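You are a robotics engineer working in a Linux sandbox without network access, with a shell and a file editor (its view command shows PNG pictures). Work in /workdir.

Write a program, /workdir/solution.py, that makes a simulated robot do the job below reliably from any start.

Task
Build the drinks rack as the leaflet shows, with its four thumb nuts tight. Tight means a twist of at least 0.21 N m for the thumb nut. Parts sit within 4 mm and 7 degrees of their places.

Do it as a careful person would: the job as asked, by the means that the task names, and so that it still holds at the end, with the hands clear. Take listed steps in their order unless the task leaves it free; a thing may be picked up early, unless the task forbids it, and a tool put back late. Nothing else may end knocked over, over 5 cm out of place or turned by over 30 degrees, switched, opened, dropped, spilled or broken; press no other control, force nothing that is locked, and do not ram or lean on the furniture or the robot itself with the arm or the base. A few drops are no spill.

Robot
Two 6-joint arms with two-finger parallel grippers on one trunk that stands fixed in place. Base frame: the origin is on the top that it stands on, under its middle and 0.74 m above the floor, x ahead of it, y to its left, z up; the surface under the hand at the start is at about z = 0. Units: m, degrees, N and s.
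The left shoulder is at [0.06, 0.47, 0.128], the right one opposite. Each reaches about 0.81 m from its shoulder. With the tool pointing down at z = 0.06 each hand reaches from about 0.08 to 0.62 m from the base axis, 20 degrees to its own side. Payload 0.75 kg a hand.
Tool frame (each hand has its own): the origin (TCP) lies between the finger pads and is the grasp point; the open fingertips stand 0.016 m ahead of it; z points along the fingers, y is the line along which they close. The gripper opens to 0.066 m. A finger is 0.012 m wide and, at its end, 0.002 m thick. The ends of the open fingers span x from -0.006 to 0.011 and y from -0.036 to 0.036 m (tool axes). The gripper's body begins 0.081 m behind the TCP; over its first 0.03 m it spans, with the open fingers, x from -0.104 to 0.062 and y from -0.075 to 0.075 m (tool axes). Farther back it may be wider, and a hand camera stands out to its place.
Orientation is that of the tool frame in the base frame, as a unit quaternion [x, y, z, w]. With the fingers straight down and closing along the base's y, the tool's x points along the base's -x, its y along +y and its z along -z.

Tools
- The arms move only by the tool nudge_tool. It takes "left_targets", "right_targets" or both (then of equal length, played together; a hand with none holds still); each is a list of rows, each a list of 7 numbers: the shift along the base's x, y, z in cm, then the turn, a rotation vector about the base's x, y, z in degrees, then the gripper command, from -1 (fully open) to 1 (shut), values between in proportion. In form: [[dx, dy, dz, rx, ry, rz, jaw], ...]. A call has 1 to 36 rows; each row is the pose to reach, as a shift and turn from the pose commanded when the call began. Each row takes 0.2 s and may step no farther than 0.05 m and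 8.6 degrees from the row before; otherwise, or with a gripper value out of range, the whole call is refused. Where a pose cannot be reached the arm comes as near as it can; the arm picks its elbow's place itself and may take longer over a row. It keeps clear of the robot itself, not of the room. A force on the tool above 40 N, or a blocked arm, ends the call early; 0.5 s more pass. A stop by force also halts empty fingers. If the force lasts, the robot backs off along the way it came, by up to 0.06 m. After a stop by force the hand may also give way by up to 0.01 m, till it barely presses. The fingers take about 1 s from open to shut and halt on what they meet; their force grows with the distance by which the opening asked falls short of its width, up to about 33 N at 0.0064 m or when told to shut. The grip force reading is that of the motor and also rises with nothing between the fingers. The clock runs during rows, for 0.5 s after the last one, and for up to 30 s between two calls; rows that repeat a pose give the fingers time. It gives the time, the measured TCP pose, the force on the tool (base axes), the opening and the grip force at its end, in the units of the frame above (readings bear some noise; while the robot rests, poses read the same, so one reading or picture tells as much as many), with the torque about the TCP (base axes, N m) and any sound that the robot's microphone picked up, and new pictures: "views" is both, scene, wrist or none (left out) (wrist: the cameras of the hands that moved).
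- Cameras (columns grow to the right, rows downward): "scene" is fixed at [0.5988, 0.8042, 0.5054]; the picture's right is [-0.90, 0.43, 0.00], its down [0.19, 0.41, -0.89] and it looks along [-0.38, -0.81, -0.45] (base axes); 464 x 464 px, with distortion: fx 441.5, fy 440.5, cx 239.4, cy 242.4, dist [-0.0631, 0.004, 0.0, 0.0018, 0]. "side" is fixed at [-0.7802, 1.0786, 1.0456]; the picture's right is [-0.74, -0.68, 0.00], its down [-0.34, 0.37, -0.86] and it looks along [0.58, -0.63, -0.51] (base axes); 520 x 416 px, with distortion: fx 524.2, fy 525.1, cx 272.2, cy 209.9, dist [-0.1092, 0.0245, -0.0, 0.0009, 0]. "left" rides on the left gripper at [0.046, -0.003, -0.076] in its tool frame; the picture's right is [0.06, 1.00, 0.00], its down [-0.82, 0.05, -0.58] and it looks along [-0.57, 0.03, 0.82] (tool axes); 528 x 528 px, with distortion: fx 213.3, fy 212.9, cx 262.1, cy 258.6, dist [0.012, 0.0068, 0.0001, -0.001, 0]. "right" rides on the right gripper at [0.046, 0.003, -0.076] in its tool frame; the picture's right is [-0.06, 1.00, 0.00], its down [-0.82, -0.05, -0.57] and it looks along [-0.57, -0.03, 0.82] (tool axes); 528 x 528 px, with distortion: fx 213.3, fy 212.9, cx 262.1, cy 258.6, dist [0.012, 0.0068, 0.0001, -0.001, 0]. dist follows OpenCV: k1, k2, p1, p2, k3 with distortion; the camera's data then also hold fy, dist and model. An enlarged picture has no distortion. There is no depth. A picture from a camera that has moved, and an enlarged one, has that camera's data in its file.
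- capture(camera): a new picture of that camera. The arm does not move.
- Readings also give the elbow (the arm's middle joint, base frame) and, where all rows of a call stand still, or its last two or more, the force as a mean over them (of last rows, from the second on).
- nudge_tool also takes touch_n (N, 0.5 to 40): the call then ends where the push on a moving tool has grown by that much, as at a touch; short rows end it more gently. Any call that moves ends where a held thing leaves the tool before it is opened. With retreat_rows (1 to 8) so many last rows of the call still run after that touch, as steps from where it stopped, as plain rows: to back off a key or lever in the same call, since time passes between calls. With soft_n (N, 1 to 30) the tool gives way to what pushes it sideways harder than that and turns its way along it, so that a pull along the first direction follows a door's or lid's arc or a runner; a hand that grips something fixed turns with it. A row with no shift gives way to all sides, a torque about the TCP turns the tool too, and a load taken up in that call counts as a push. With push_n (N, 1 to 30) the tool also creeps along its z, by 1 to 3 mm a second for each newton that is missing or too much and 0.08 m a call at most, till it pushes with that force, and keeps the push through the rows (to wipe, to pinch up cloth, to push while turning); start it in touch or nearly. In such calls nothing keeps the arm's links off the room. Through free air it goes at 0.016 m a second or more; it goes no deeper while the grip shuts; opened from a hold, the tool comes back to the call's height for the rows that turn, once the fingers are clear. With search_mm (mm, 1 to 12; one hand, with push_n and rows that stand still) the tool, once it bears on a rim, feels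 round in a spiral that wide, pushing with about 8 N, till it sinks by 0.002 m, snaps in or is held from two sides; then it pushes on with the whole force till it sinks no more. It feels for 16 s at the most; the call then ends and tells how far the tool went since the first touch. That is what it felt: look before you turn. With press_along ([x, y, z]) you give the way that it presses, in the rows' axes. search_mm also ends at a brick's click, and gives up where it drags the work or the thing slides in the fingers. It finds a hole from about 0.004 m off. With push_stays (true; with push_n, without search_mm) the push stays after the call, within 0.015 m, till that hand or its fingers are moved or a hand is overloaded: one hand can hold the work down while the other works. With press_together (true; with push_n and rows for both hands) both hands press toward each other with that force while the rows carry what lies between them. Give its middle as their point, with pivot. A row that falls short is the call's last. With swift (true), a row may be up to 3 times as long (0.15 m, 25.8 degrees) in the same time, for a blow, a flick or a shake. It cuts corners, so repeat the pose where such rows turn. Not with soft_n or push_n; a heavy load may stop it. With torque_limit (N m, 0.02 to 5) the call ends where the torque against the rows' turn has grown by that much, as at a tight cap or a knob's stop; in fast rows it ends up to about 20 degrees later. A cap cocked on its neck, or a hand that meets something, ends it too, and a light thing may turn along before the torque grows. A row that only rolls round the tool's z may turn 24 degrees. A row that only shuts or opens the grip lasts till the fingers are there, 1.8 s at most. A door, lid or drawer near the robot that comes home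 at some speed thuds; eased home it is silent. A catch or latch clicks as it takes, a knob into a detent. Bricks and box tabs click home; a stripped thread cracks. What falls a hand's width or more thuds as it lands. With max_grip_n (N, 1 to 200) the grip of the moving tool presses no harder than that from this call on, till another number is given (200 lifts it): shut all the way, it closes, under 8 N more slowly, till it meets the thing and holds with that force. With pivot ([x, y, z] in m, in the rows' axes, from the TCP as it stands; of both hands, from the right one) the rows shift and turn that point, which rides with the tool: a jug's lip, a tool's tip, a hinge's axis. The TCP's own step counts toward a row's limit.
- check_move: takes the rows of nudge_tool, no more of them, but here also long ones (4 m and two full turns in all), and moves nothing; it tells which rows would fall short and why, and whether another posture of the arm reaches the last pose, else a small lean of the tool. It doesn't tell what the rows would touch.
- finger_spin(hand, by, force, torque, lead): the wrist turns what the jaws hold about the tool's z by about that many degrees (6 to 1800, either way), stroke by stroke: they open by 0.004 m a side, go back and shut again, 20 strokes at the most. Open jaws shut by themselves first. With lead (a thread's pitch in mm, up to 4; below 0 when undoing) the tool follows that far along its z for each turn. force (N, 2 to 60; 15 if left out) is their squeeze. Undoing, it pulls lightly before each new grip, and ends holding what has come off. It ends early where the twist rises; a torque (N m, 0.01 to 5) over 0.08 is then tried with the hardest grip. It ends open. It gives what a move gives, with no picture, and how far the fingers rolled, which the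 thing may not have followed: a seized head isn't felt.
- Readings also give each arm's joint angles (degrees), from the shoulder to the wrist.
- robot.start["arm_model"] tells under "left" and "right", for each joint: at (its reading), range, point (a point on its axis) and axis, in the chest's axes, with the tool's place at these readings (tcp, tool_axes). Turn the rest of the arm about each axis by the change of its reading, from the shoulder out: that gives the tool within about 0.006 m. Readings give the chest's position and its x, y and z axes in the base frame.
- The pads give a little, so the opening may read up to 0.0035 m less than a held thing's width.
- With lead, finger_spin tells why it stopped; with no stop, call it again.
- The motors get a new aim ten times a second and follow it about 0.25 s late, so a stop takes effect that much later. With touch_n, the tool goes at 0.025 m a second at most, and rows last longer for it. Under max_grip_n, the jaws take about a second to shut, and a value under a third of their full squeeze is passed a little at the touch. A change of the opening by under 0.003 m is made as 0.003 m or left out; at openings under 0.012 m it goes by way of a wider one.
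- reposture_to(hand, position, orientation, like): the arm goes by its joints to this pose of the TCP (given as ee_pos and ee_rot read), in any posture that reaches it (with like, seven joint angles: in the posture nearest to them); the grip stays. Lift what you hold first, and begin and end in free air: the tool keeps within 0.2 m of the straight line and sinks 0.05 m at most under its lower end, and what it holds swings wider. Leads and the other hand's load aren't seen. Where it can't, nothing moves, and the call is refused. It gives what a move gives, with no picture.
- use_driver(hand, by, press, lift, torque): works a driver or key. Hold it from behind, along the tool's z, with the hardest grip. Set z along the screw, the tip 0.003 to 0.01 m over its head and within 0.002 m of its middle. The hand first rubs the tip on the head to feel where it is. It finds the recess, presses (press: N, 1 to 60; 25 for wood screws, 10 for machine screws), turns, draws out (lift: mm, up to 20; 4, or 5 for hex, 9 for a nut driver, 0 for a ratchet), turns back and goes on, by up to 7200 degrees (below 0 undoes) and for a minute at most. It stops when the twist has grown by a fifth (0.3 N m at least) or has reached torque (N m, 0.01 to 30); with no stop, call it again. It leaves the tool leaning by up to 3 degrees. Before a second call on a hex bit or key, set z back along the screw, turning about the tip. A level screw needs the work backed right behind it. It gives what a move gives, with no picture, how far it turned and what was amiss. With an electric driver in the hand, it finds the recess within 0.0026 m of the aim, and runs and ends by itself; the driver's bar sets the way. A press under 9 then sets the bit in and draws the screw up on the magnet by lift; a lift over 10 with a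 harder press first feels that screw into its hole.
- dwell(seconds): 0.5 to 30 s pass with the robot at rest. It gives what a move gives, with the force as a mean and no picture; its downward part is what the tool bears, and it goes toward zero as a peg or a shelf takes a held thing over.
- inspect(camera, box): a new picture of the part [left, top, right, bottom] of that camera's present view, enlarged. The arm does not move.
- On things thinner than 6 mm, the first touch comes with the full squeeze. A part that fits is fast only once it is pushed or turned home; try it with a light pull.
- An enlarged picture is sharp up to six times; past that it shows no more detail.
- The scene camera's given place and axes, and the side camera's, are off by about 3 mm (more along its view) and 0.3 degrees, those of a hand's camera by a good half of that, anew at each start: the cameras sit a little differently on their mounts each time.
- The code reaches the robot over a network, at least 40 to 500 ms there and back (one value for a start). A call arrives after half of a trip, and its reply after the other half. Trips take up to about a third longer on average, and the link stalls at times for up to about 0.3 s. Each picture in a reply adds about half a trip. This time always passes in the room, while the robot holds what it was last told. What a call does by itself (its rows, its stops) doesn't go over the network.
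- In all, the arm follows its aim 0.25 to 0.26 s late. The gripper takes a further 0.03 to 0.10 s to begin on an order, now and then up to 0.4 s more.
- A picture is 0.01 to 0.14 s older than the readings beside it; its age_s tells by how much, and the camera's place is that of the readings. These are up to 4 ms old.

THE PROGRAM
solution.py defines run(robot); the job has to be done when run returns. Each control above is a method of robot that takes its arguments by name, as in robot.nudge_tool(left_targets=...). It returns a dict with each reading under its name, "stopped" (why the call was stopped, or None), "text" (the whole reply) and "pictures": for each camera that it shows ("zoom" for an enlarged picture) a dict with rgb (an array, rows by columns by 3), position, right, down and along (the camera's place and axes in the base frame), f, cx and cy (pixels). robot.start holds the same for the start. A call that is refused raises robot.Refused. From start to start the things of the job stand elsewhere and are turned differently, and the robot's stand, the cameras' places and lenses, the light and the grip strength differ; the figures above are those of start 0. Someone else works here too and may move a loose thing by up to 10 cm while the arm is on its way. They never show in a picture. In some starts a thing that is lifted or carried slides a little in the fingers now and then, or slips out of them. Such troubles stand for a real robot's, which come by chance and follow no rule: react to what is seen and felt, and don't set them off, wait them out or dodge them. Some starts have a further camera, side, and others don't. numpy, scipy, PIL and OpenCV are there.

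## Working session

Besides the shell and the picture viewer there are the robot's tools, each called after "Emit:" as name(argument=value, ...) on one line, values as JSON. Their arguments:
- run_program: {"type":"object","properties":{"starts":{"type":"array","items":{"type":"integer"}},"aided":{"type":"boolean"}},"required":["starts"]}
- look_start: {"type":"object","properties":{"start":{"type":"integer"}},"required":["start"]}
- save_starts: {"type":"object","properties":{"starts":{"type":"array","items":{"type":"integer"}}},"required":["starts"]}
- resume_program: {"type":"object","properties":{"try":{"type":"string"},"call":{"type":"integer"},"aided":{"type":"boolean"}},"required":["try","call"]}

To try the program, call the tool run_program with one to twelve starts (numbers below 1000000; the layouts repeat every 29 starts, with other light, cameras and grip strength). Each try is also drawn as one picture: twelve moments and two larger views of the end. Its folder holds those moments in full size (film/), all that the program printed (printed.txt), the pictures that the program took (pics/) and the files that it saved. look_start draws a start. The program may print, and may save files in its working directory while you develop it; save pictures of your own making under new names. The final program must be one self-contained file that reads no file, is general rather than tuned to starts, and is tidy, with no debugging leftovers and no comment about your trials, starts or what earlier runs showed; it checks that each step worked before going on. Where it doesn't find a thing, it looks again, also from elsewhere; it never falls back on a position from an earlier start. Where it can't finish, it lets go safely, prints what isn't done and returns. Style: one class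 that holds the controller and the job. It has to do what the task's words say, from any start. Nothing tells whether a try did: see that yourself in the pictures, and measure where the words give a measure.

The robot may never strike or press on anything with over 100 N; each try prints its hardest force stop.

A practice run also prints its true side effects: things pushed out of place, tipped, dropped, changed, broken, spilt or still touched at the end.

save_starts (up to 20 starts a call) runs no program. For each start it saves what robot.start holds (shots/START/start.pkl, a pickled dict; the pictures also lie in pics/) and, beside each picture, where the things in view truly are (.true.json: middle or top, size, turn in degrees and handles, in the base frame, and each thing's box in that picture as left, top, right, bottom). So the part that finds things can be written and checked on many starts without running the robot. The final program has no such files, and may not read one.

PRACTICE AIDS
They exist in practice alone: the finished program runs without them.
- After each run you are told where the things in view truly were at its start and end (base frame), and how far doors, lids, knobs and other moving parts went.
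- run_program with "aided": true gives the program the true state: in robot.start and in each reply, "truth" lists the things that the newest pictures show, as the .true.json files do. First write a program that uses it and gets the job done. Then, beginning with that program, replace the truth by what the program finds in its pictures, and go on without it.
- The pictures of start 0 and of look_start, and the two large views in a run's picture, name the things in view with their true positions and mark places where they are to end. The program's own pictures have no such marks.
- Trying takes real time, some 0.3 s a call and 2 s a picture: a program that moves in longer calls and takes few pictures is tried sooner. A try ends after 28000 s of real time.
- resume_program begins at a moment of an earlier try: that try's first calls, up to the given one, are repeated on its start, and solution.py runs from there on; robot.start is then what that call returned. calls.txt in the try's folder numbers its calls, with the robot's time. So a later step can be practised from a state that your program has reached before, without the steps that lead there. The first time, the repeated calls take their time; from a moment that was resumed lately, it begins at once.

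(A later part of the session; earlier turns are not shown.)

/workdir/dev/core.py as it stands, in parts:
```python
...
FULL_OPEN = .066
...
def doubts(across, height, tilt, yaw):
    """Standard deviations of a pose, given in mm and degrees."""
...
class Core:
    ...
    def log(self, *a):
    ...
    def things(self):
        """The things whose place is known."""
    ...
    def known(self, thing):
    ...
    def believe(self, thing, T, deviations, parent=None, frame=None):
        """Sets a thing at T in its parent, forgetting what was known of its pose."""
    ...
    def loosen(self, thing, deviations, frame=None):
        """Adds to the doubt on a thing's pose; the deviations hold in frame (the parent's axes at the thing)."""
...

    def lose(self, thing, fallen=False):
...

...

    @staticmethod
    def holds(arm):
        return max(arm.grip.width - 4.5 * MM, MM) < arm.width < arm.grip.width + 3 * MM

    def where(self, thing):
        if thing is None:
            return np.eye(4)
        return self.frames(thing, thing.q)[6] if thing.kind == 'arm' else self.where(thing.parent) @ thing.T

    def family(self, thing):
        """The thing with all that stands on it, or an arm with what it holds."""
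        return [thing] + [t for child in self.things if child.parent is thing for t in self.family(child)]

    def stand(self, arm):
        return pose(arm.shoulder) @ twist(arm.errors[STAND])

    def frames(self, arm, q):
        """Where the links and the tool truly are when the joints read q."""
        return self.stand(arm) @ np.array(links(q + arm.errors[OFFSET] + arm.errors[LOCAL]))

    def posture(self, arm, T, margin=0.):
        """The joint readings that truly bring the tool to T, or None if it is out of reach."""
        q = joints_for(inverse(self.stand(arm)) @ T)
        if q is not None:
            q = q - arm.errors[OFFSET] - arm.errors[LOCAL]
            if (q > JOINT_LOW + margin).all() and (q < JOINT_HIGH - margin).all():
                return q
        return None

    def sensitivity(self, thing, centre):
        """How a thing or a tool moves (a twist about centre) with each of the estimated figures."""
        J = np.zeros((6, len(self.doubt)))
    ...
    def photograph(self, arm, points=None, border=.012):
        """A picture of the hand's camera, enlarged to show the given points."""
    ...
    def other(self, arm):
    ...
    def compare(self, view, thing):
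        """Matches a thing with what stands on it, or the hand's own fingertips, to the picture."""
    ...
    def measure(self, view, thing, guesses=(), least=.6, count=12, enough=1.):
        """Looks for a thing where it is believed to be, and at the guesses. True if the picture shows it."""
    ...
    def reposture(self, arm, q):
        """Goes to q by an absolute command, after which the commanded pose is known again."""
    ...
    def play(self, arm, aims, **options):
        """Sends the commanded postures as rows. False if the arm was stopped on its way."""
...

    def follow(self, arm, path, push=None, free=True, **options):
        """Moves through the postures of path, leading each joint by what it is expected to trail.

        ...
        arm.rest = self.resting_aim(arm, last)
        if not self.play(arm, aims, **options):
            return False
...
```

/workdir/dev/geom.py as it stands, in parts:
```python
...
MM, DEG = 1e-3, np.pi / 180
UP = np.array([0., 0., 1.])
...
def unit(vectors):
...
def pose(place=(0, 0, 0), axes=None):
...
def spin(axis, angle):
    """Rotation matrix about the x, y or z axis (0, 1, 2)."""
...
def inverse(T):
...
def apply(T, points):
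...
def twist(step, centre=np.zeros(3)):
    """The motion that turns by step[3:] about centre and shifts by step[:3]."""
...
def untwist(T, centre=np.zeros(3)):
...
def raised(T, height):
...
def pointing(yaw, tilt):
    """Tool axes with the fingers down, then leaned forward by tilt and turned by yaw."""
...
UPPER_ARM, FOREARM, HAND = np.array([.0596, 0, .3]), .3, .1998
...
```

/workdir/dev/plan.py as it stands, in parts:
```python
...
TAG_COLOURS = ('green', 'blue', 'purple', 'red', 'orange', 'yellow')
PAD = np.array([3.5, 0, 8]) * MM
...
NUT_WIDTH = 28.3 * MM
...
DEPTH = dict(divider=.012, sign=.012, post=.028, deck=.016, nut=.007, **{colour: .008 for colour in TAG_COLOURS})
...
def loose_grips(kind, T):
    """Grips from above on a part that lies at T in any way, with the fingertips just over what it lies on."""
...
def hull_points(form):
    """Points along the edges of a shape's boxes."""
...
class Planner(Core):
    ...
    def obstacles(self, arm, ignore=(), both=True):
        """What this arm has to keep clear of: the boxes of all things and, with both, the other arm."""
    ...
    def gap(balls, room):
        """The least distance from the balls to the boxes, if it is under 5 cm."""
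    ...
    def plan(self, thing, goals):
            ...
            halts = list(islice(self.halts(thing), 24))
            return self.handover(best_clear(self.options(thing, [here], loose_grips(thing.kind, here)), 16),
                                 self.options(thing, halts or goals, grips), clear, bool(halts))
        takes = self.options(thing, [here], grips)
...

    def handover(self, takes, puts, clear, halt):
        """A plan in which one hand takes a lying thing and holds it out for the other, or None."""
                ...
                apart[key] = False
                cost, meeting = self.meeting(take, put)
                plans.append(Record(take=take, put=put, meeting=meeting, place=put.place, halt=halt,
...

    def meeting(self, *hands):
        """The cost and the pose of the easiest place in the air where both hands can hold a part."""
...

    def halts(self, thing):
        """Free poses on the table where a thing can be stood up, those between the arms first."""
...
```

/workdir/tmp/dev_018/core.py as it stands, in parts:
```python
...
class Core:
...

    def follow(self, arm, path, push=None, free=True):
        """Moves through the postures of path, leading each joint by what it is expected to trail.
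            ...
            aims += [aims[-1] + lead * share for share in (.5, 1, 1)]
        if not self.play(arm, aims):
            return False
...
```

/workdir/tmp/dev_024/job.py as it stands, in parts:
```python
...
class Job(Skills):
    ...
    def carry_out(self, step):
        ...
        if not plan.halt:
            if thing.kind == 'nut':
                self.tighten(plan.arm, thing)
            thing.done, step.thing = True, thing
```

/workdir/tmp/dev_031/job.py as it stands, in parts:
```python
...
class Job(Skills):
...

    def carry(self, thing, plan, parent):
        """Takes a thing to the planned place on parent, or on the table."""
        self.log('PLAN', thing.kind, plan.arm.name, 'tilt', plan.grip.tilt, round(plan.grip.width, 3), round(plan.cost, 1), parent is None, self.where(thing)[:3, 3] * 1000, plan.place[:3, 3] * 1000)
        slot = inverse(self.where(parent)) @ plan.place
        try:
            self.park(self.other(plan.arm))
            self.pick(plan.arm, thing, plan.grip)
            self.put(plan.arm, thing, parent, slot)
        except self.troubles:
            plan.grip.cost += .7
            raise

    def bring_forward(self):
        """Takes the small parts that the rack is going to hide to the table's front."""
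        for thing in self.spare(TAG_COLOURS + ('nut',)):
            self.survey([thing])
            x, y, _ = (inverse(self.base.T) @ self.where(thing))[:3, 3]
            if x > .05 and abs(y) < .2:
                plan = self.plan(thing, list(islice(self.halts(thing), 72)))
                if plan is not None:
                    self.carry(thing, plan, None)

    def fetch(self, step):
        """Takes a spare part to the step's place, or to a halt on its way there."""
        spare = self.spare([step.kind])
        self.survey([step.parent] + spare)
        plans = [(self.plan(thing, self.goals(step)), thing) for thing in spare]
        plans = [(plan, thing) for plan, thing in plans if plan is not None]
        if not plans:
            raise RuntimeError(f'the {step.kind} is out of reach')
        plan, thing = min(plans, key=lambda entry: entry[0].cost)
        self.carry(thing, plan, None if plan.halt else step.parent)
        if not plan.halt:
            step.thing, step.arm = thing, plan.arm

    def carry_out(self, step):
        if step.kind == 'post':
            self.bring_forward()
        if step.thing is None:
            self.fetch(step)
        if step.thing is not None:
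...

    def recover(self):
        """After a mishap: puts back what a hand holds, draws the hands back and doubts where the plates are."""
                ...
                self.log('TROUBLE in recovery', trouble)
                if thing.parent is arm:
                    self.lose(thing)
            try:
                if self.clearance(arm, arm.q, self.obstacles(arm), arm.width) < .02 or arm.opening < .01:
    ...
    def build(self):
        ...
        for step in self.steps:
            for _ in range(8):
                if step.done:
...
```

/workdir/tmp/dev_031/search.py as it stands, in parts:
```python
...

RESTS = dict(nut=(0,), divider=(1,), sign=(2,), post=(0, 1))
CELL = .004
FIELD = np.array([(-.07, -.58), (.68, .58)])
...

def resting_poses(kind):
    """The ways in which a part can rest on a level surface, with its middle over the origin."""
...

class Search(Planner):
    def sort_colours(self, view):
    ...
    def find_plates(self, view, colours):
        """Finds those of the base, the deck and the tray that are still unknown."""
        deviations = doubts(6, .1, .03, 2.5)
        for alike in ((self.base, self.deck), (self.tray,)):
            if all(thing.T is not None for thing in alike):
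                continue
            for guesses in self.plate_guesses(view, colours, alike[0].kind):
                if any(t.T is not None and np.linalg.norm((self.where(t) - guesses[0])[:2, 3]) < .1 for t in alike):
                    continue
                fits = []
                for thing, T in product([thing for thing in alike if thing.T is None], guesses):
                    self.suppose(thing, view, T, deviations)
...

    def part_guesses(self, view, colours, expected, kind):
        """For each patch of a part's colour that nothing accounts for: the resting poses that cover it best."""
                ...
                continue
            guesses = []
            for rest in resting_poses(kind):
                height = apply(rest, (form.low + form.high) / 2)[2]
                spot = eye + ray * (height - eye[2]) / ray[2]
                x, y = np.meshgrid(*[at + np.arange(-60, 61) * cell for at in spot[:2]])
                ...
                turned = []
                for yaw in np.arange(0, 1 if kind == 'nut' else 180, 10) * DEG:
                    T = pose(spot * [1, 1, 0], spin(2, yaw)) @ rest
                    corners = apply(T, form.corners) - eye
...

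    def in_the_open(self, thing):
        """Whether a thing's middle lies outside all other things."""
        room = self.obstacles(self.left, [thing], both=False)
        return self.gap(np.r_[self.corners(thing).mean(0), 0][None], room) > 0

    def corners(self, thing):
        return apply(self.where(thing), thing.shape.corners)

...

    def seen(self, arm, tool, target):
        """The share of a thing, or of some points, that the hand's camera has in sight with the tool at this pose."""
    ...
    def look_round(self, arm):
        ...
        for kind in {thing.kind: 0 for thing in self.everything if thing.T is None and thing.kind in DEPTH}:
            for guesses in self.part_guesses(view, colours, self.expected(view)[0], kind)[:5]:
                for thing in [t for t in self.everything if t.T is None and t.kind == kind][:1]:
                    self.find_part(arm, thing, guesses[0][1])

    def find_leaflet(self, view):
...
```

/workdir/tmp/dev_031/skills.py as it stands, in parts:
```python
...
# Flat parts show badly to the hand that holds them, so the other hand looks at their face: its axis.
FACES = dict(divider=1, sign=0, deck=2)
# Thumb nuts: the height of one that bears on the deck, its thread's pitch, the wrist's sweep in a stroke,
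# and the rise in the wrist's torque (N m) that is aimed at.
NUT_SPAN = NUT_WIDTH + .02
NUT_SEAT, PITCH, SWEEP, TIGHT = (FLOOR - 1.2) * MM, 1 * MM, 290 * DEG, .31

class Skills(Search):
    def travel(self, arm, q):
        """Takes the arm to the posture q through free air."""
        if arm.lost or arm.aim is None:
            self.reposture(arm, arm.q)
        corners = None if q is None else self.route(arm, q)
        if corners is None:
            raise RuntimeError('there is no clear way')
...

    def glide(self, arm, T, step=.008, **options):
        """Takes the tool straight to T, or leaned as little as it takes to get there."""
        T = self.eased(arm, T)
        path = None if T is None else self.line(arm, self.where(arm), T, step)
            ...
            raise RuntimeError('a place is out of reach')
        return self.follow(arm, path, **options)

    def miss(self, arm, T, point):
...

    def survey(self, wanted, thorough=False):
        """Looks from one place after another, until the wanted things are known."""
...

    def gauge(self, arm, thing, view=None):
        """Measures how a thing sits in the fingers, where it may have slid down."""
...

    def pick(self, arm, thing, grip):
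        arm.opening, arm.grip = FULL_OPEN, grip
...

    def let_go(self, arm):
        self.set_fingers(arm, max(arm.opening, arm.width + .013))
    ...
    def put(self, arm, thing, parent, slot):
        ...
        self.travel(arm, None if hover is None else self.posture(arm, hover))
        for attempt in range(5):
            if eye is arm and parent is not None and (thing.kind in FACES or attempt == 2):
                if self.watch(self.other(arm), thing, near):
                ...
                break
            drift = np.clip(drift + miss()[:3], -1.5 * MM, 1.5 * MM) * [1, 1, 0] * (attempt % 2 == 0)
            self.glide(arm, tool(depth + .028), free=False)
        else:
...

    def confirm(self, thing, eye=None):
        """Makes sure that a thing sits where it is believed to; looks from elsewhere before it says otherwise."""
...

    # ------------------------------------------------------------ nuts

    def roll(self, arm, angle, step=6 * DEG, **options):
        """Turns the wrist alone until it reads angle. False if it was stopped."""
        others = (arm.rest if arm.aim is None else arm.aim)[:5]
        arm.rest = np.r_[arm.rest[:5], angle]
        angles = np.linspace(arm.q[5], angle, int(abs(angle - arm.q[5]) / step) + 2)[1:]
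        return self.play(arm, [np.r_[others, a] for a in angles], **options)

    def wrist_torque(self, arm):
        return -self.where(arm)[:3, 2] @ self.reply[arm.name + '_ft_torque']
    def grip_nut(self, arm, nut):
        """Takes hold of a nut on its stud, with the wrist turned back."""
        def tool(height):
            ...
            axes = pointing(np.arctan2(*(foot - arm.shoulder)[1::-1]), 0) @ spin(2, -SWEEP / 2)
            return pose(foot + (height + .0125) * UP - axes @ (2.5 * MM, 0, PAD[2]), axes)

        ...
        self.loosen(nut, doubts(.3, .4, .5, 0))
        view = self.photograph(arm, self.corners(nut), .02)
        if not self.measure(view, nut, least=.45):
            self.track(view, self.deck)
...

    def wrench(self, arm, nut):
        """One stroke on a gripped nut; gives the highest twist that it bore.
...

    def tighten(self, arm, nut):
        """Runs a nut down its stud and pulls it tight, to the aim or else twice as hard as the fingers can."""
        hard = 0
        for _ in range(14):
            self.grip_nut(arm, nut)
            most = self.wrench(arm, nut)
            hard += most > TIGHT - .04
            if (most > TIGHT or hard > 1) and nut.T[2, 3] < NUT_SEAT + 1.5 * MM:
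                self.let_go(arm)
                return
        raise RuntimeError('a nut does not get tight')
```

```bash
cd /workdir/dev; cat > /tmp/e2.py <<'E'
from ed import *
sub('plan.py',"return self.handover(best_clear(self.options(thing, [here], loose_grips(thing.kind, here)), 16),\n                                 self.options(thing, halts or goals, grips), clear, bool(halts))",
 "takes = best_clear(self.options(thing, [here], loose_grips(thing.kind, here)), 24)\n            return self.handover(thing, takes, self.options(thing, halts or goals, grips), clear, bool(halts))")
sub('plan.py',"def handover(self, takes, puts, clear, halt):","def handover(self, thing, takes, puts, clear, halt):")
sub('plan.py',"self.meeting(take, put)","self.meeting(thing, take, put)")
cut('plan.py',"    def meeting(self, *hands):","    def halts(self, thing):",'''    def meeting(self, thing, *hands):
        """The cost and the pose of the easiest place in the air where both hands can hold a thing."""
        best, points = (np.inf, None), hull_points(thing.shape)
        stations = [(hand.arm, hand.grip.T @ pose((0, 0, -back)), self.obstacles(hand.arm, [thing], both=False))
                    for hand in hands for back in (0, .08)]
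        for axes in Rotation.random(700, self.random).as_matrix():
            T = pose(self.random.uniform((.12, -.12, .14), (.32, .12, .4)), axes)
            postures = [self.posture(arm, T @ tool, 6 * DEG) for arm, tool, _ in stations]
            if all(q is not None for q in postures):
                cost = sum(map(awkwardness, postures)) / 2 + 10 * T[2, 3]
                if cost < best[0] and all(self.clearance(arm, q, room, FULL_OPEN, apply(inverse(tool), points)) > .035
                                          for q, (arm, tool, room) in zip(postures, stations)):
                    best = cost, T
        return best

''')
# ---- search
sub('search.py',"RESTS = dict(nut=(0,), divider=(1,), sign=(2,), post=(0, 1))\n","""# Quarter turns about x and y that take an upright part to the ways in which it can rest.
RESTS = dict(nut=((0, 0), (2, 0), (1, 0), (3, 0)), divider=((1, 0),), sign=((0, 1),), post=((0, 0), (1, 0), (3, 0)),
             **{colour: ((0, 0), (1, 0), (0, 1)) for colour in TAG_COLOURS})
""")
cut('search.py',"def resting_poses(kind):","class Search",'''def middle_of(thing):
    return (thing.shape.low + thing.shape.high) / 2


def resting_poses(thing):
    """The ways in which a part can rest on a level surface, with its middle over the origin."""
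    turns = [spin(0, x * np.pi / 2) @ spin(1, y * np.pi / 2) for x, y in RESTS[thing.kind]]
    size = thing.shape.high - thing.shape.low
    return [pose(np.abs(R[2]) @ size / 2 * UP, R) @ pose(-middle_of(thing))
            for R in (turns[:1] if thing.kind == 'nut' and not thing.fallen else turns)]


''')
sub('search.py',"""        deviations = doubts(6, .1, .03, 2.5)
        for alike""","""        for alike""")
sub('search.py',"""            if all(thing.T is not None for thing in alike):
                continue
""","""            if all(thing.T is not None for thing in alike):
                continue
            deviations = doubts(6, 4, 3, 2.5) if alike[-1].fallen else doubts(6, .1, .03, 2.5)
""")
cut('search.py',"    def part_guesses(self, view, colours, expected, kind):","            guesses = []\n",'''    def level(self, eye, ray):
        """The height of the plate, or of the table, on which a ray from eye comes down."""
        for plate in (self.deck, self.base, self.tray):
            if plate.T is not None:
                T, (low, high) = self.where(plate), plate.shape.boxes[0]
                spot = apply(inverse(T), eye + ray * (T[2, 3] + high[2] + .008 - eye[2]) / ray[2])
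                if (low < spot)[:2].all() and (spot < high)[:2].all():
                    return T[2, 3] + high[2]
        return 0

    def part_guesses(self, view, colours, thing):
        """For each patch of a part's colour that nothing accounts for: the resting poses that cover it best."""
        kind, form, camera, expected = thing.kind, thing.shape, self.camera(view.arm), self.expected(view)[0]
        name = TINTED.index(dict(post='plate', sign='card').get(kind, kind))
        blind = cv2.resize(np.uint8((expected == name) | (expected < 0)), tuple(view.size.tolist()),
                           interpolation=cv2.INTER_NEAREST) > 0
        likeness = np.where(blind, 0, np.where(colours == name, 1, -1)).astype(np.float32)
        mask = cv2.morphologyEx(np.uint8(likeness > 0), cv2.MORPH_OPEN, np.ones((3, 3)))
        _, _, stats, centres = cv2.connectedComponentsWithStats(mask)
        eye, cell, found = camera[:3, 3], np.linalg.norm(form.high - form.low) / 40, []
        for ray, area in zip(rays(view, centres[1:]) @ camera[:3, :3].T, stats[1:, cv2.CC_STAT_AREA]):
            if unit(ray)[2] > -.55:
                continue
            level = self.level(eye, ray) if thing.fallen else 0
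            spot = eye + ray * (level + .01 - eye[2]) / ray[2]
            if ((spot[:2] < FIELD[0]).any() or (spot[:2] > FIELD[1]).any()
                    or area * ((eye[2] - level) / ray[2] / view.f) ** 2 < 1.5e-4):
                continue
''')
sub('search.py',"""            for rest in resting_poses(kind):
                height = apply(rest, (form.low + form.high) / 2)[2]
""","""            for rest in resting_poses(thing):
                height = level + apply(rest, middle_of(thing))[2]
""")
sub('search.py',"""np.arange(0, 1 if kind == 'nut' else 180, 10) * DEG:
                    T = pose(spot * [1, 1, 0], spin(2, yaw)) @ rest""","""np.arange(0, 1 if kind == 'nut' and abs(rest[2, 2]) > .5 else 180, 10) * DEG:
                    T = pose((*spot[:2], level), spin(2, yaw)) @ rest""")
cut('search.py',"    def in_the_open(self, thing):","    def corners(self, thing):",'''    def in_the_open(self, thing):
        """Whether the middle of a thing's upper part lies outside all other things."""
        corners, room = self.corners(thing), self.obstacles(self.left, [thing], both=False)
        point = corners.mean(0) * [1, 1, 0] + (corners[:, 2].max() - .002) * UP
        return self.gap(np.r_[point, 0][None], room) > 0

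''')
cut('search.py',"        fits = []\n        for guesses in self.part_guesses","    def seen(self",'''        fits, flat, askew = [], doubts(2, .3, .5, 6), doubts(2.5, 3, 13, 6)
        for guesses in self.part_guesses(view, self.sort_colours(view), thing)[:1]:
            for (cover, T), deviations in product(guesses, (flat, askew)[:1 + thing.fallen]):
                T = raised(T, .004 * (deviations is askew))
                self.suppose(thing, view, T, deviations)
                fit = self.compare(view, thing)
                fit.good = fit.score > .62 and fit.count > 25 and cover > .45 and self.in_the_open(thing)
                self.log('measure', view, thing, fit)
                self.log('    cover', round(float(cover), 2), T[2, 2].round(), T[:3, 3] * 1000, deviations is askew)
                merit = fit.score + cover + .08 * max(T[2, 2], 0) - .15 * (deviations is askew)
                fits += [(merit, T, deviations)] * int(fit.good)
        thing.T = None
        if fits:
            self.suppose(thing, view, *max(fits, key=lambda entry: entry[0])[1:])
            self.measure(view, thing)
            thing.fallen |= bool(thing.T[2, 2] < .7)
            self.log('FOUND', thing.kind, thing.T[:3, 3] * 1000, thing.T[2, 2].round(2))
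            self.log('check', thing)

''')
sub('search.py',"""            for guesses in self.part_guesses(view, colours, self.expected(view)[0], kind)[:5]:
                for thing in [t for t in self.everything if t.T is None and t.kind == kind][:1]:
                    self.find_part(arm, thing, guesses[0][1])
""","""            missing = [thing for thing in self.everything if thing.T is None and thing.kind == kind]
            for guesses in self.part_guesses(view, colours, missing[-1])[:5]:
                if missing:
                    self.find_part(arm, missing[-1], guesses[0][1])
                    missing = [thing for thing in missing if thing.T is None]
""")
# ---- skills
sub('skills.py',"""        if arm.lost or arm.aim is None:
            self.reposture(arm, arm.q)
""","""        if arm.lost or arm.aim is None:
            with suppress(self.robot.Refused):
                self.reposture(arm, arm.q)
""")
sub('skills.py',"""    def glide(self, arm, T, step=.008, **options):
        \"\"\"Takes the tool straight to T, or leaned as little as it takes to get there.\"\"\"
""","""    def glide(self, arm, T, step=.008, push=None, free=True):
        \"\"\"Takes the tool straight to T, or leaned as little as it takes to get there.\"\"\"
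""")
sub('skills.py',"        return self.follow(arm, path, **options)\n","""        if not self.follow(arm, path, push, free) and free and push is None:
            raise RuntimeError('the hand was stopped on its way')
""")
sub('core.py',"def follow(self, arm, path, push=None, free=True, **options):","def follow(self, arm, path, push=None, free=True):")
sub('core.py',"if not self.play(arm, aims, **options):","if not self.play(arm, aims):")
sub('skills.py',"FACES = dict(divider=1, sign=0, deck=2)","FACES = dict(divider=1, sign=0, deck=2, **{colour: 0 for colour in TAG_COLOURS})\nLETTERS = dict(red='A', orange='B', yellow='C', green='D', blue='E', purple='F')")
sub('skills.py',"NUT_SPAN = NUT_WIDTH + .02\n","NUT_SPAN, OFF_AXIS = NUT_WIDTH + .02, 2.5 * MM\n")
cut('skills.py',"    def survey(self, wanted, thorough=False):","    def gauge(self",'''    def seek(self, thing):
        """Looks for a lost thing in or on the place that it was bound for, and round where it came down."""
        errand, arm = thing.errand, self.nearest_arm(thing.last)
        if (thing.fallen and errand is not None and errand.parent is not None
                and np.hypot(*((self.where(errand.parent) @ errand.slot)[:3, 3] - thing.last)[:2]) < .05):
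            guesses = [raised(errand.slot, share * DEPTH[thing.kind]) @ pose(axes=spin(1, tilt * DEG)) for share, tilt in
                       ((1, 0), (0, 0), (.5, 8), (.5, -8), (-1, 0))[:4 + (thing.kind == 'nut')]]
            for eye in (arm, self.other(arm)):
                self.believe(thing, guesses[0], doubts(4, 2.5, 3, 3), errand.parent)
                self.park(self.other(eye))
                if self.watch(eye, thing):
                    if self.measure(self.photograph(eye, self.corners(thing), .04), thing, guesses[1:], least=.65):
                        self.log('check', thing)
                        return
            thing.T = thing.parent = None
        for level, distance in ((self.level(thing.last, -UP), .22), (0, .34)):
            ring = np.array([(*thing.last[:2], level) + spin(2, a) @ (.07, 0, .01) for a in np.arange(8) * np.pi / 4])
            self.park(self.other(arm))
            if thing.T is None and self.go_and_see(arm, [ring], distance):
                self.look_round(arm)

    def survey(self, wanted, thorough=False):
        """Looks from one place after another, until the wanted things are known."""
        def found():
            return all(self.known(thing) for thing in wanted)

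        for thing in wanted:
            if thing.T is None and thing.last is not None:
                self.seek(thing)
        for jitter, arm in product((0, 1), self.arms):
            side = np.sign(arm.shoulder[1])
            for k, (place, yaw, tilt) in enumerate(LOOKOUTS):
                if found() and not (thorough and not jitter and k < 5):
                    break
                x, y, z, turned = jitter * self.random.uniform((-.07, -.07, 0, -50), (.07, .07, .05, 50))
                T = pose(np.multiply(place, (1, side, 1)) + (x, y, z), pointing((side * yaw + turned) * DEG, tilt * DEG))
                q = self.posture(arm, T)
                self.park(self.other(arm))
                if q is not None and self.clearance(arm, q, self.obstacles(arm), FULL_OPEN) > .015:
                    arm.opening = FULL_OPEN
                    self.travel(arm, q)
                    self.look_round(arm)
        if not found():
            raise RuntimeError('not found: ' + ', '.join(thing.kind for thing in wanted if not self.known(thing)))

    def letter_is_upright(self, view, tag):
        T = inverse(self.camera(view.arm)) @ self.where(tag)
        side = -np.sign(T[:3, 3] @ T[:3, 0])
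        y, z = np.meshgrid(side * np.arange(-14, 14, .25), np.arange(27, 3, -.25))
        pixels = project(view, apply(T, np.dstack([0 * y + 5.8 * side, y, z]) * MM)).astype(np.float32)
        face = cv2.remap(view.image.min(2), pixels[..., 0], pixels[..., 1], cv2.INTER_LINEAR)
        print_ = cv2.putText(np.zeros((60, 60), np.float32), LETTERS[tag.kind], (8, 50), cv2.FONT_HERSHEY_SIMPLEX, 2, 1, 6)
        inks = [np.uint8(image > (np.median(image) + image.max()) / 2) for image in (face, print_)]
        seen, wanted = (cv2.resize(np.float32(ink[y:y + h, x:x + w]), (12, 12), interpolation=cv2.INTER_AREA)
                        for ink, (x, y, w, h) in zip(inks, map(cv2.boundingRect, inks)))
        self.log('  letter', (seen * (wanted - wanted[::-1, ::-1])).sum())
        return (seen * (wanted - wanted[::-1, ::-1])).sum() > 0

    def examine(self, thing):
        """Tells which way up a fallen nut or tag lies, from its collar or its letter."""
        eye = self.nearest_arm(self.where(thing)[:3, 3])
        if thing.parent is None and thing.kind in TAG_COLOURS + ('nut',):
            self.park(self.other(eye))
            self.watch(eye, thing)
            self.loosen(thing, doubts(1, .5, 1, 2))
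            view, over = self.photograph(eye, self.corners(thing)), twist(np.r_[0, 0, 0, np.pi, 0, 0], middle_of(thing))
            if not self.measure(view, thing, [thing.T @ over] * (thing.kind == 'nut'), least=.5):
                self.lose(thing)
                raise RuntimeError(f'the {thing.kind} is not where it seemed to be')
            if thing.kind != 'nut' and not self.letter_is_upright(view, thing):
                self.believe(thing, thing.T @ over, doubts(2, 1, 2, 3))
            self.log('EXAMINED', thing.kind, thing.T[:3, 3] * 1000, thing.T[:3, 2])
        thing.fallen = False

''')
cut('skills.py',"    def pick(self, arm, thing, grip):","    def let_go(self",'''    def take(self, arm, thing, grip):
        """Closes the fingers on a thing, which may be in the other hand. Gives the tool's pose."""
        arm.opening, arm.grip = FULL_OPEN, grip
        self.travel(arm, self.approach(arm, thing, grip))
        if thing.parent is self.other(arm):
            self.measure(self.photograph(arm, self.corners(thing), .03), thing, least=.7)
            T, arm.opening = self.where(thing) @ grip.T, min(grip.width + .018, FULL_OPEN)
        else:
            self.locate(arm, thing)
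            T = self.where(thing) @ grip.T
            arm.opening = self.fits(arm, T, grip, self.obstacles(arm, [thing], both=False)) or grip.width + .01
        self.glide(arm, T @ pose((0, 0, -.028)))
        if thing.parent is None:
            self.locate(arm, thing)
            T = self.where(thing) @ grip.T
        self.line_up(arm, T @ pose((0, 0, -.006)), -T[:3, 2], PAD, within=1.2 * MM, turned=1.5 * DEG)
        self.glide(arm, T, free=False)
        self.set_fingers(arm, 0)
        self.log('  gripped', arm.width, arm.squeeze, self.miss(arm, T, PAD) * U)
        if not self.holds(arm):
            raise RuntimeError(f'the fingers missed the {thing.kind}')
        off = untwist(inverse(self.where(arm)) @ T, PAD) * [1, 0, 1, 0, 1, 0]
        self.believe(thing, twist(off, PAD) @ inverse(grip.T), GRIPPED, arm, pose(PAD))
        return T

    def pick(self, arm, thing, grip):
        parent = thing.parent
        T = self.take(arm, thing, grip)
        thing.origin = parent, inverse(self.where(parent)) @ T @ inverse(grip.T)
        self.glide(arm, raised(T, DEPTH[thing.kind]), .006, free=False)
        self.glide(arm, raised(T, DEPTH[thing.kind] + .025), .012, free=False)
        if thing.kind not in ('divider', 'sign'):
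            self.gauge(arm, thing)

    def hand_over(self, thing, plan):
        """Passes a held thing to the other hand, which takes it by its usual grip."""
        giver, taker = plan.take.arm, plan.put.arm
        self.travel(giver, self.posture(giver, plan.meeting @ plan.take.grip.T))
        self.gauge(giver, thing)
        if self.watch(taker, thing):
            self.gauge(giver, thing, self.photograph(taker, self.corners(thing), .03))
        self.take(taker, thing, plan.put.grip)
        thing.origin = thing.errand.parent, thing.errand.slot
        self.let_go(giver)
        self.park(giver)

''')
sub('skills.py',"        for attempt in range(5):\n            if eye is arm and parent","        for attempt in range(8 if thing.kind == 'nut' else 5):\n            if eye is arm and parent")
sub('skills.py',"""            drift = np.clip(drift + miss()[:3], -1.5 * MM, 1.5 * MM) * [1, 1, 0] * (attempt % 2 == 0)
""","""            if thing.kind == 'nut':
                drift = spin(2, attempt * 144 * DEG)[0] * (1.5 if attempt < 5 else .7) * MM
            else:
                drift = np.clip(drift + miss()[:3], -1.5 * MM, 1.5 * MM) * [1, 1, 0] * (attempt % 2 == 0)
""")
cut('skills.py',"    def confirm(self, thing, eye=None):","    # ------------------------------------------------------------ nuts",'''    @staticmethod
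    def sits(thing, slot):
        off = untwist(inverse(slot) @ thing.T, middle_of(thing))
        return max(np.hypot(*off[:2]), off[2]) < 3.2 * MM and np.linalg.norm(off[3:]) < 6 * DEG

    def confirm(self, thing, eye=None):
        """Makes sure that a thing sits where it is believed to; looks from elsewhere before it says otherwise."""
        parent, slot, seen = thing.parent, thing.T, None
        nearest = self.nearest_arm(self.where(thing)[:3, 3])
        for attempt, eye in list(enumerate((eye, nearest, self.other(nearest))))[eye is None:]:
            self.believe(thing, slot, SEATED, parent)
            if attempt:
                self.park(self.other(eye))
                if not self.watch(eye, thing):
                    continue
            view = self.photograph(eye, self.corners(thing), .03)
            if parent is not None:
                self.track(view, parent)
            if self.measure(view, thing, [raised(slot, .005)] * (thing.kind in FACES)):
                seen = thing.T
                self.log('check', thing)
                self.log('  placed', untwist(inverse(slot) @ thing.T, middle_of(thing)) * U)
                if parent is None or self.sits(thing, slot):
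                    return
        if seen is None:
            self.lose(thing, fallen=True)
        else:
            self.believe(thing, seen, SEATED, parent)
        raise RuntimeError(f'the {thing.kind} does not sit in its place')

''')
cut('skills.py',"    def roll(self","    def wrist_torque",'''    def roll(self, arm, angle, step=6 * DEG, **options):
        """Turns the wrist until it reads angle, nodding so that a gripped nut stays in place. False if stopped."""
        aim, nod = arm.rest if arm.aim is None else arm.aim, OFF_AXIS / HAND * (arm.opening == 0)
        arm.rest = np.r_[arm.rest[:5], angle]
        angles = np.linspace(arm.q[5], angle, int(abs(angle - arm.q[5]) / step) + 2)[1:]
        return self.play(arm, [np.r_[aim[:4], aim[4] + nod * (np.cos(aim[5]) - np.cos(a)), a] for a in angles], **options)

''')
sub('skills.py','"""Takes hold of a nut on its stud, with the wrist turned back."""','"""Takes hold of a nut on its stud, with the wrist turned back. False if it didn\'t show there."""')
sub('skills.py',"axes @ (2.5 * MM, 0, PAD[2])","axes @ (OFF_AXIS, 0, PAD[2])")
cut('skills.py',"        view = self.photograph(arm, self.corners(nut), .02)\n        if not self.measure(view, nut, least=.45):","    def wrench(",'''        if not self.measure(self.photograph(arm, self.corners(nut), .02), nut, least=.45):
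            self.let_go(arm)
            self.confirm(nut, arm)
            return False
        if np.hypot(*miss()[:2]) > 1.5 * MM or not -2.5 * MM < miss()[2] < (2.5 + 1.5 * (nut.T[2, 3] > NUT_SEAT + MM)) * MM:
            self.line_up(arm, tool(0), UP, PAD, 1.2 * MM, 2 * DEG, 1.8 * MM)
        self.set_fingers(arm, 0)
        if nut.T[2, 3] > NUT_SEAT + 4.5 * MM:
            self.glide(arm, raised(self.where(arm), -1.5 * MM), push=-4 * UP)
        self.log('  SCREW height', round(nut.T[2, 3] * 1000 - FLOOR, 2), 'miss', self.miss(arm, tool(0), PAD) * U, arm.width, arm.squeeze)
        return True

''')
cut('skills.py',"    def tighten(self",None,'''    def tighten(self, arm, nut):
        """Runs a nut down its stud and pulls it tight: to the aim, or several times as hard as the fingers can."""
        surplus = 0
        for _ in range(18):
            if self.grip_nut(arm, nut):
                most = self.wrench(arm, nut)
                surplus += max(most - ASKED, 0)
                if (most > TIGHT or surplus > .15) and nut.T[2, 3] < NUT_SEAT + 1.5 * MM:
                    self.let_go(arm)
                    return
        raise RuntimeError('a nut does not get tight')
''')
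sub('skills.py',"# and the rise in the wrist's torque (N m) that is aimed at.","# the twist (N m) that is asked for, and the rise in the wrist's torque that is aimed at.")
sub('skills.py',"NUT_SEAT, PITCH, SWEEP, TIGHT = (FLOOR - 1.2) * MM, 1 * MM, 290 * DEG, .31","NUT_SEAT, PITCH, SWEEP, ASKED, TIGHT = (FLOOR - 1.2) * MM, 1 * MM, 290 * DEG, .21, .31")
# ---- job
cut('job.py',"    def carry(self","    def recover(self)",'''    def carry(self, thing, plan, parent):
        """Takes a thing to the planned place on parent, or on the table."""
        self.log('PLAN', thing.kind, plan.take.arm.name, plan.put.arm.name, 'tilt', plan.take.grip.tilt, round(plan.take.grip.width, 3), round(plan.cost, 1), parent is None, self.where(thing)[:3, 3] * 1000, plan.place[:3, 3] * 1000)
        thing.errand = Record(arm=plan.put.arm, parent=parent, slot=inverse(self.where(parent)) @ plan.place)
        try:
            self.park(self.other(plan.take.arm))
            self.pick(plan.take.arm, thing, plan.take.grip)
            if plan.put.arm is not plan.take.arm:
                self.hand_over(thing, plan)
            self.put(plan.put.arm, thing, parent, thing.errand.slot)
        except self.troubles:
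            plan.put.grip.cost += .7
            raise

    def find(self, things):
        """Makes sure that it is known where the things are, and which way up."""
        self.survey(things)
        for thing in things:
            if thing.fallen:
                self.examine(thing)

    def bring_forward(self):
        """Takes the small parts that the rack is going to hide to the table's front."""
        for thing in self.spare(TAG_COLOURS + ('nut',)):
            self.find([thing])
            x, y, _ = (inverse(self.base.T) @ self.where(thing))[:3, 3]
            if x > .05 and abs(y) < .2:
                plan = self.plan(thing, list(islice(self.halts(thing), 72)))
                if plan is not None:
                    self.carry(thing, plan, None)

    def fetch(self, step):
        """Takes a spare part to the step's place, or to a halt on its way there."""
        spare = self.spare([step.kind])
        self.find([step.parent] + spare)
        for thing in spare:
            if thing.parent is step.parent and self.sits(thing, thing.errand.slot):
                self.confirm(thing)
                step.thing = thing
                return
        plans = [(self.plan(thing, self.goals(step)), thing) for thing in spare]
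        plans = [(plan, thing) for plan, thing in plans if plan is not None]
        if not plans:
            raise RuntimeError(f'the {step.kind} is out of reach')
        plan, thing = min(plans, key=lambda entry: entry[0].cost - 20 * self.on_rack(entry[1]))
        self.carry(thing, plan, None if plan.halt else step.parent)
        if not plan.halt:
            step.thing = thing

    def on_rack(self, thing):
        """Whether a spare part lies on the rack, where it is in the way."""
        return (np.abs((inverse(self.base.T) @ self.where(thing))[:2, 3]) < self.base.shape.high[:2]).all()

    def carry_out(self, step):
        if step.kind == 'post':
            self.bring_forward()
        if step.thing is None or step.thing.T is None:
            step.thing = None
            self.fetch(step)
        if step.thing is not None:
            if step.kind == 'nut':
                self.tighten(step.thing.errand.arm, step.thing)
            step.done = True

''')
sub('job.py',"""                if thing.parent is arm:
                    self.lose(thing)
""","""                if thing.parent is arm:
                    self.lose(thing, fallen=True)
""")
sub('job.py',"            for _ in range(8):","            for _ in range(12):")
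E
python3 /tmp/e2.py; grep -n "plan\.\|p\.arm\|p\.grip\|options(" reach.py sim.py | cut -c1-170; cat sim.py | head -80 | cut -c1-220
```

```text
reach.py:24:        out+=f' {p.arm.name[0]}{p.grip.tilt}/{p.cost:.0f}'+('h' if p.halt else '')
reach.py:25:        q=s.approach(p.arm,th,p.grip)
reach.py:26:        if q is None or s.route(p.arm,q) is None: out+='!ROUTE'
"""Ideal kinematic stand-in, for smoke tests."""
import os; os.environ['OMP_NUM_THREADS']='1'
import sys,pickle,traceback
from devlog import *
import fake, job
from job import *
class Sim:
    class Refused(Exception): pass
    def __init__(s,k,nuts=((.23,.39),(.34,.42),(.15,.15),(.61,.23))):
        s.start=pickle.load(open(f'/workdir/shots/{k}/start.pkl','rb')); s.w=w=Planner(); w.wake_up(s); w.furnish()
        fake.populate(w,[t for t in fake.truth(k) if 'nut' not in t['name']])
        for p in nuts: w.new_thing('nut',pose((*p,0)))
        s.cmd={a.name:w.where(a) for a in w.arms}; s.t=0; s.hook=None
    def reply(s,stopped=None,text=''):
        r=dict(time_s=s.t,stopped=stopped,text=text)
        for a in s.w.arms:
            T=s.w.where(a); n=a.name
            r|={n+'_ee_pos':T[:3,3].tolist(),n+'_ee_rot':Rotation.from_matrix(T[:3,:3]).as_quat().tolist(),n+'_gripper_width':a.width,n+'_finger_force':0.,n+'_ft_force':[0,0,0],n+'_ft_torque':[0,0,0]}
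        return r
    def goto(s,a,T):
        q=joints_for(pose(-a.shoulder)@T); s.cmd[a.name]=T
        if q is None: return False
        a.q=q; return True
    def jaw(s,a,width):
        w=s.w; th=w.held(a); T=w.where(a)
        if th is not None and width>a.width+.001:
            P=w.where(th); th.parent=None
            if P[2,2]>.98:
                z=min((0,.008,.018,.153,.171,.177),key=lambda z:abs(z-P[2,3])); P=pose((P[0,3],P[1,3],z),spin(2,np.arctan2(P[1,0],P[0,0])))
            th.T=P; th=None
        if th is None:
            if width<a.width:
                for t in w.things[::-1]:
                    if t.kind in DEPTH:
                        R=inverse(w.where(t))@T; p=apply(R,PAD)
                        for lo,hi in t.shape.boxes:
                            e=abs(R[:3,1])@(hi-lo) if t.kind!='nut' else .0283
                            if (p>lo-.003).all() and (p<hi+.003).all() and width<e<a.width+.002 and abs(R[:3,1]).max()>(.95 if t.kind!='nut' else 0):
                                t.T=inverse(T)@w.where(t); t.parent=a; a.width=e-.0011; return
            a.width=width
    def nudge_tool(s,views,left_targets=None,right_targets=None,**k):
        a=s.w.left if left_targets else s.w.right; rows=left_targets or right_targets; T0=s.cmd[a.name]; ok=True
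        assert len(rows)<=36
        if 'torque_limit' in k:
            s.n=getattr(s,'n',0)+1
            if s.n%4==3 or k['torque_limit']>.2: s.cmd[a.name]=s.w.where(a); return s.reply('torque')
        for r in rows:
            ok&=s.goto(a,pose(T0[:3,3]+np.array(r[:3])/100,turn(np.array(r[3:6])*DEG)@T0[:3,:3])); s.jaw(a,.033*(1-r[6])); s.t+=.2
            if s.hook and s.hook(a): return s.reply('left the tool')
        return s.reply(text='' if ok else 'out of reach')
    def reposture_to(s,hand,position,orientation,like):
        s.goto(getattr(s.w,hand),pose(position,Rotation.from_quat(orientation).as_matrix())); return s.reply()
    def dwell(s,seconds): return s.reply()
    def finger_spin(s,hand,**k):
        a=getattr(s.w,hand); th=s.w.held(a)
        if th is not None: s.goto(a,raised(s.w.where(a),.171-s.w.where(th)[2,3]))
        s.jaw(a,.037); return s.reply(text='the twist rose to 0.30 N m')
    def inspect(s,camera,box):
        w=s.w; a=getattr(w,camera); k=528/(box[2]-box[0]); f=a.lens.f*k; c=(a.lens.centre+.5-box[:2])*k-.5; C=w.camera(a)
        n=352; u=(np.dstack(np.meshgrid(np.arange(n),np.arange(n))).reshape(-1,2)+.5)*528/n-.5
        d,col,who=cast(w.scene(a),rays(Record(f=f,centre=c),u),C[2,:3]); col[np.isnan(col[:,0])]=40; col[who<0]=140
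        return dict(pictures=dict(zoom=dict(rgb=cv2.resize(col.reshape(n,n,3).astype(np.uint8),(528,528)),position=C[:3,3],right=C[:3,0],down=C[:3,1],along=C[:3,2],f=f,cx=c[0],cy=c[1])))
class X(Log,Job):
    save_fits=False
def make(k,**kw):
    os.makedirs(f'/workdir/tmp/sim{k}',exist_ok=True); os.chdir(f'/workdir/tmp/sim{k}'); r=Sim(k,**kw); s=X(Spy(r))
    for a in s.arms: a.trail*=0
    return r,s
if __name__=='__main__':
    r,s=make(int(sys.argv[1])); t0=time.time()
    s.build()
    print(time.time()-t0)
```

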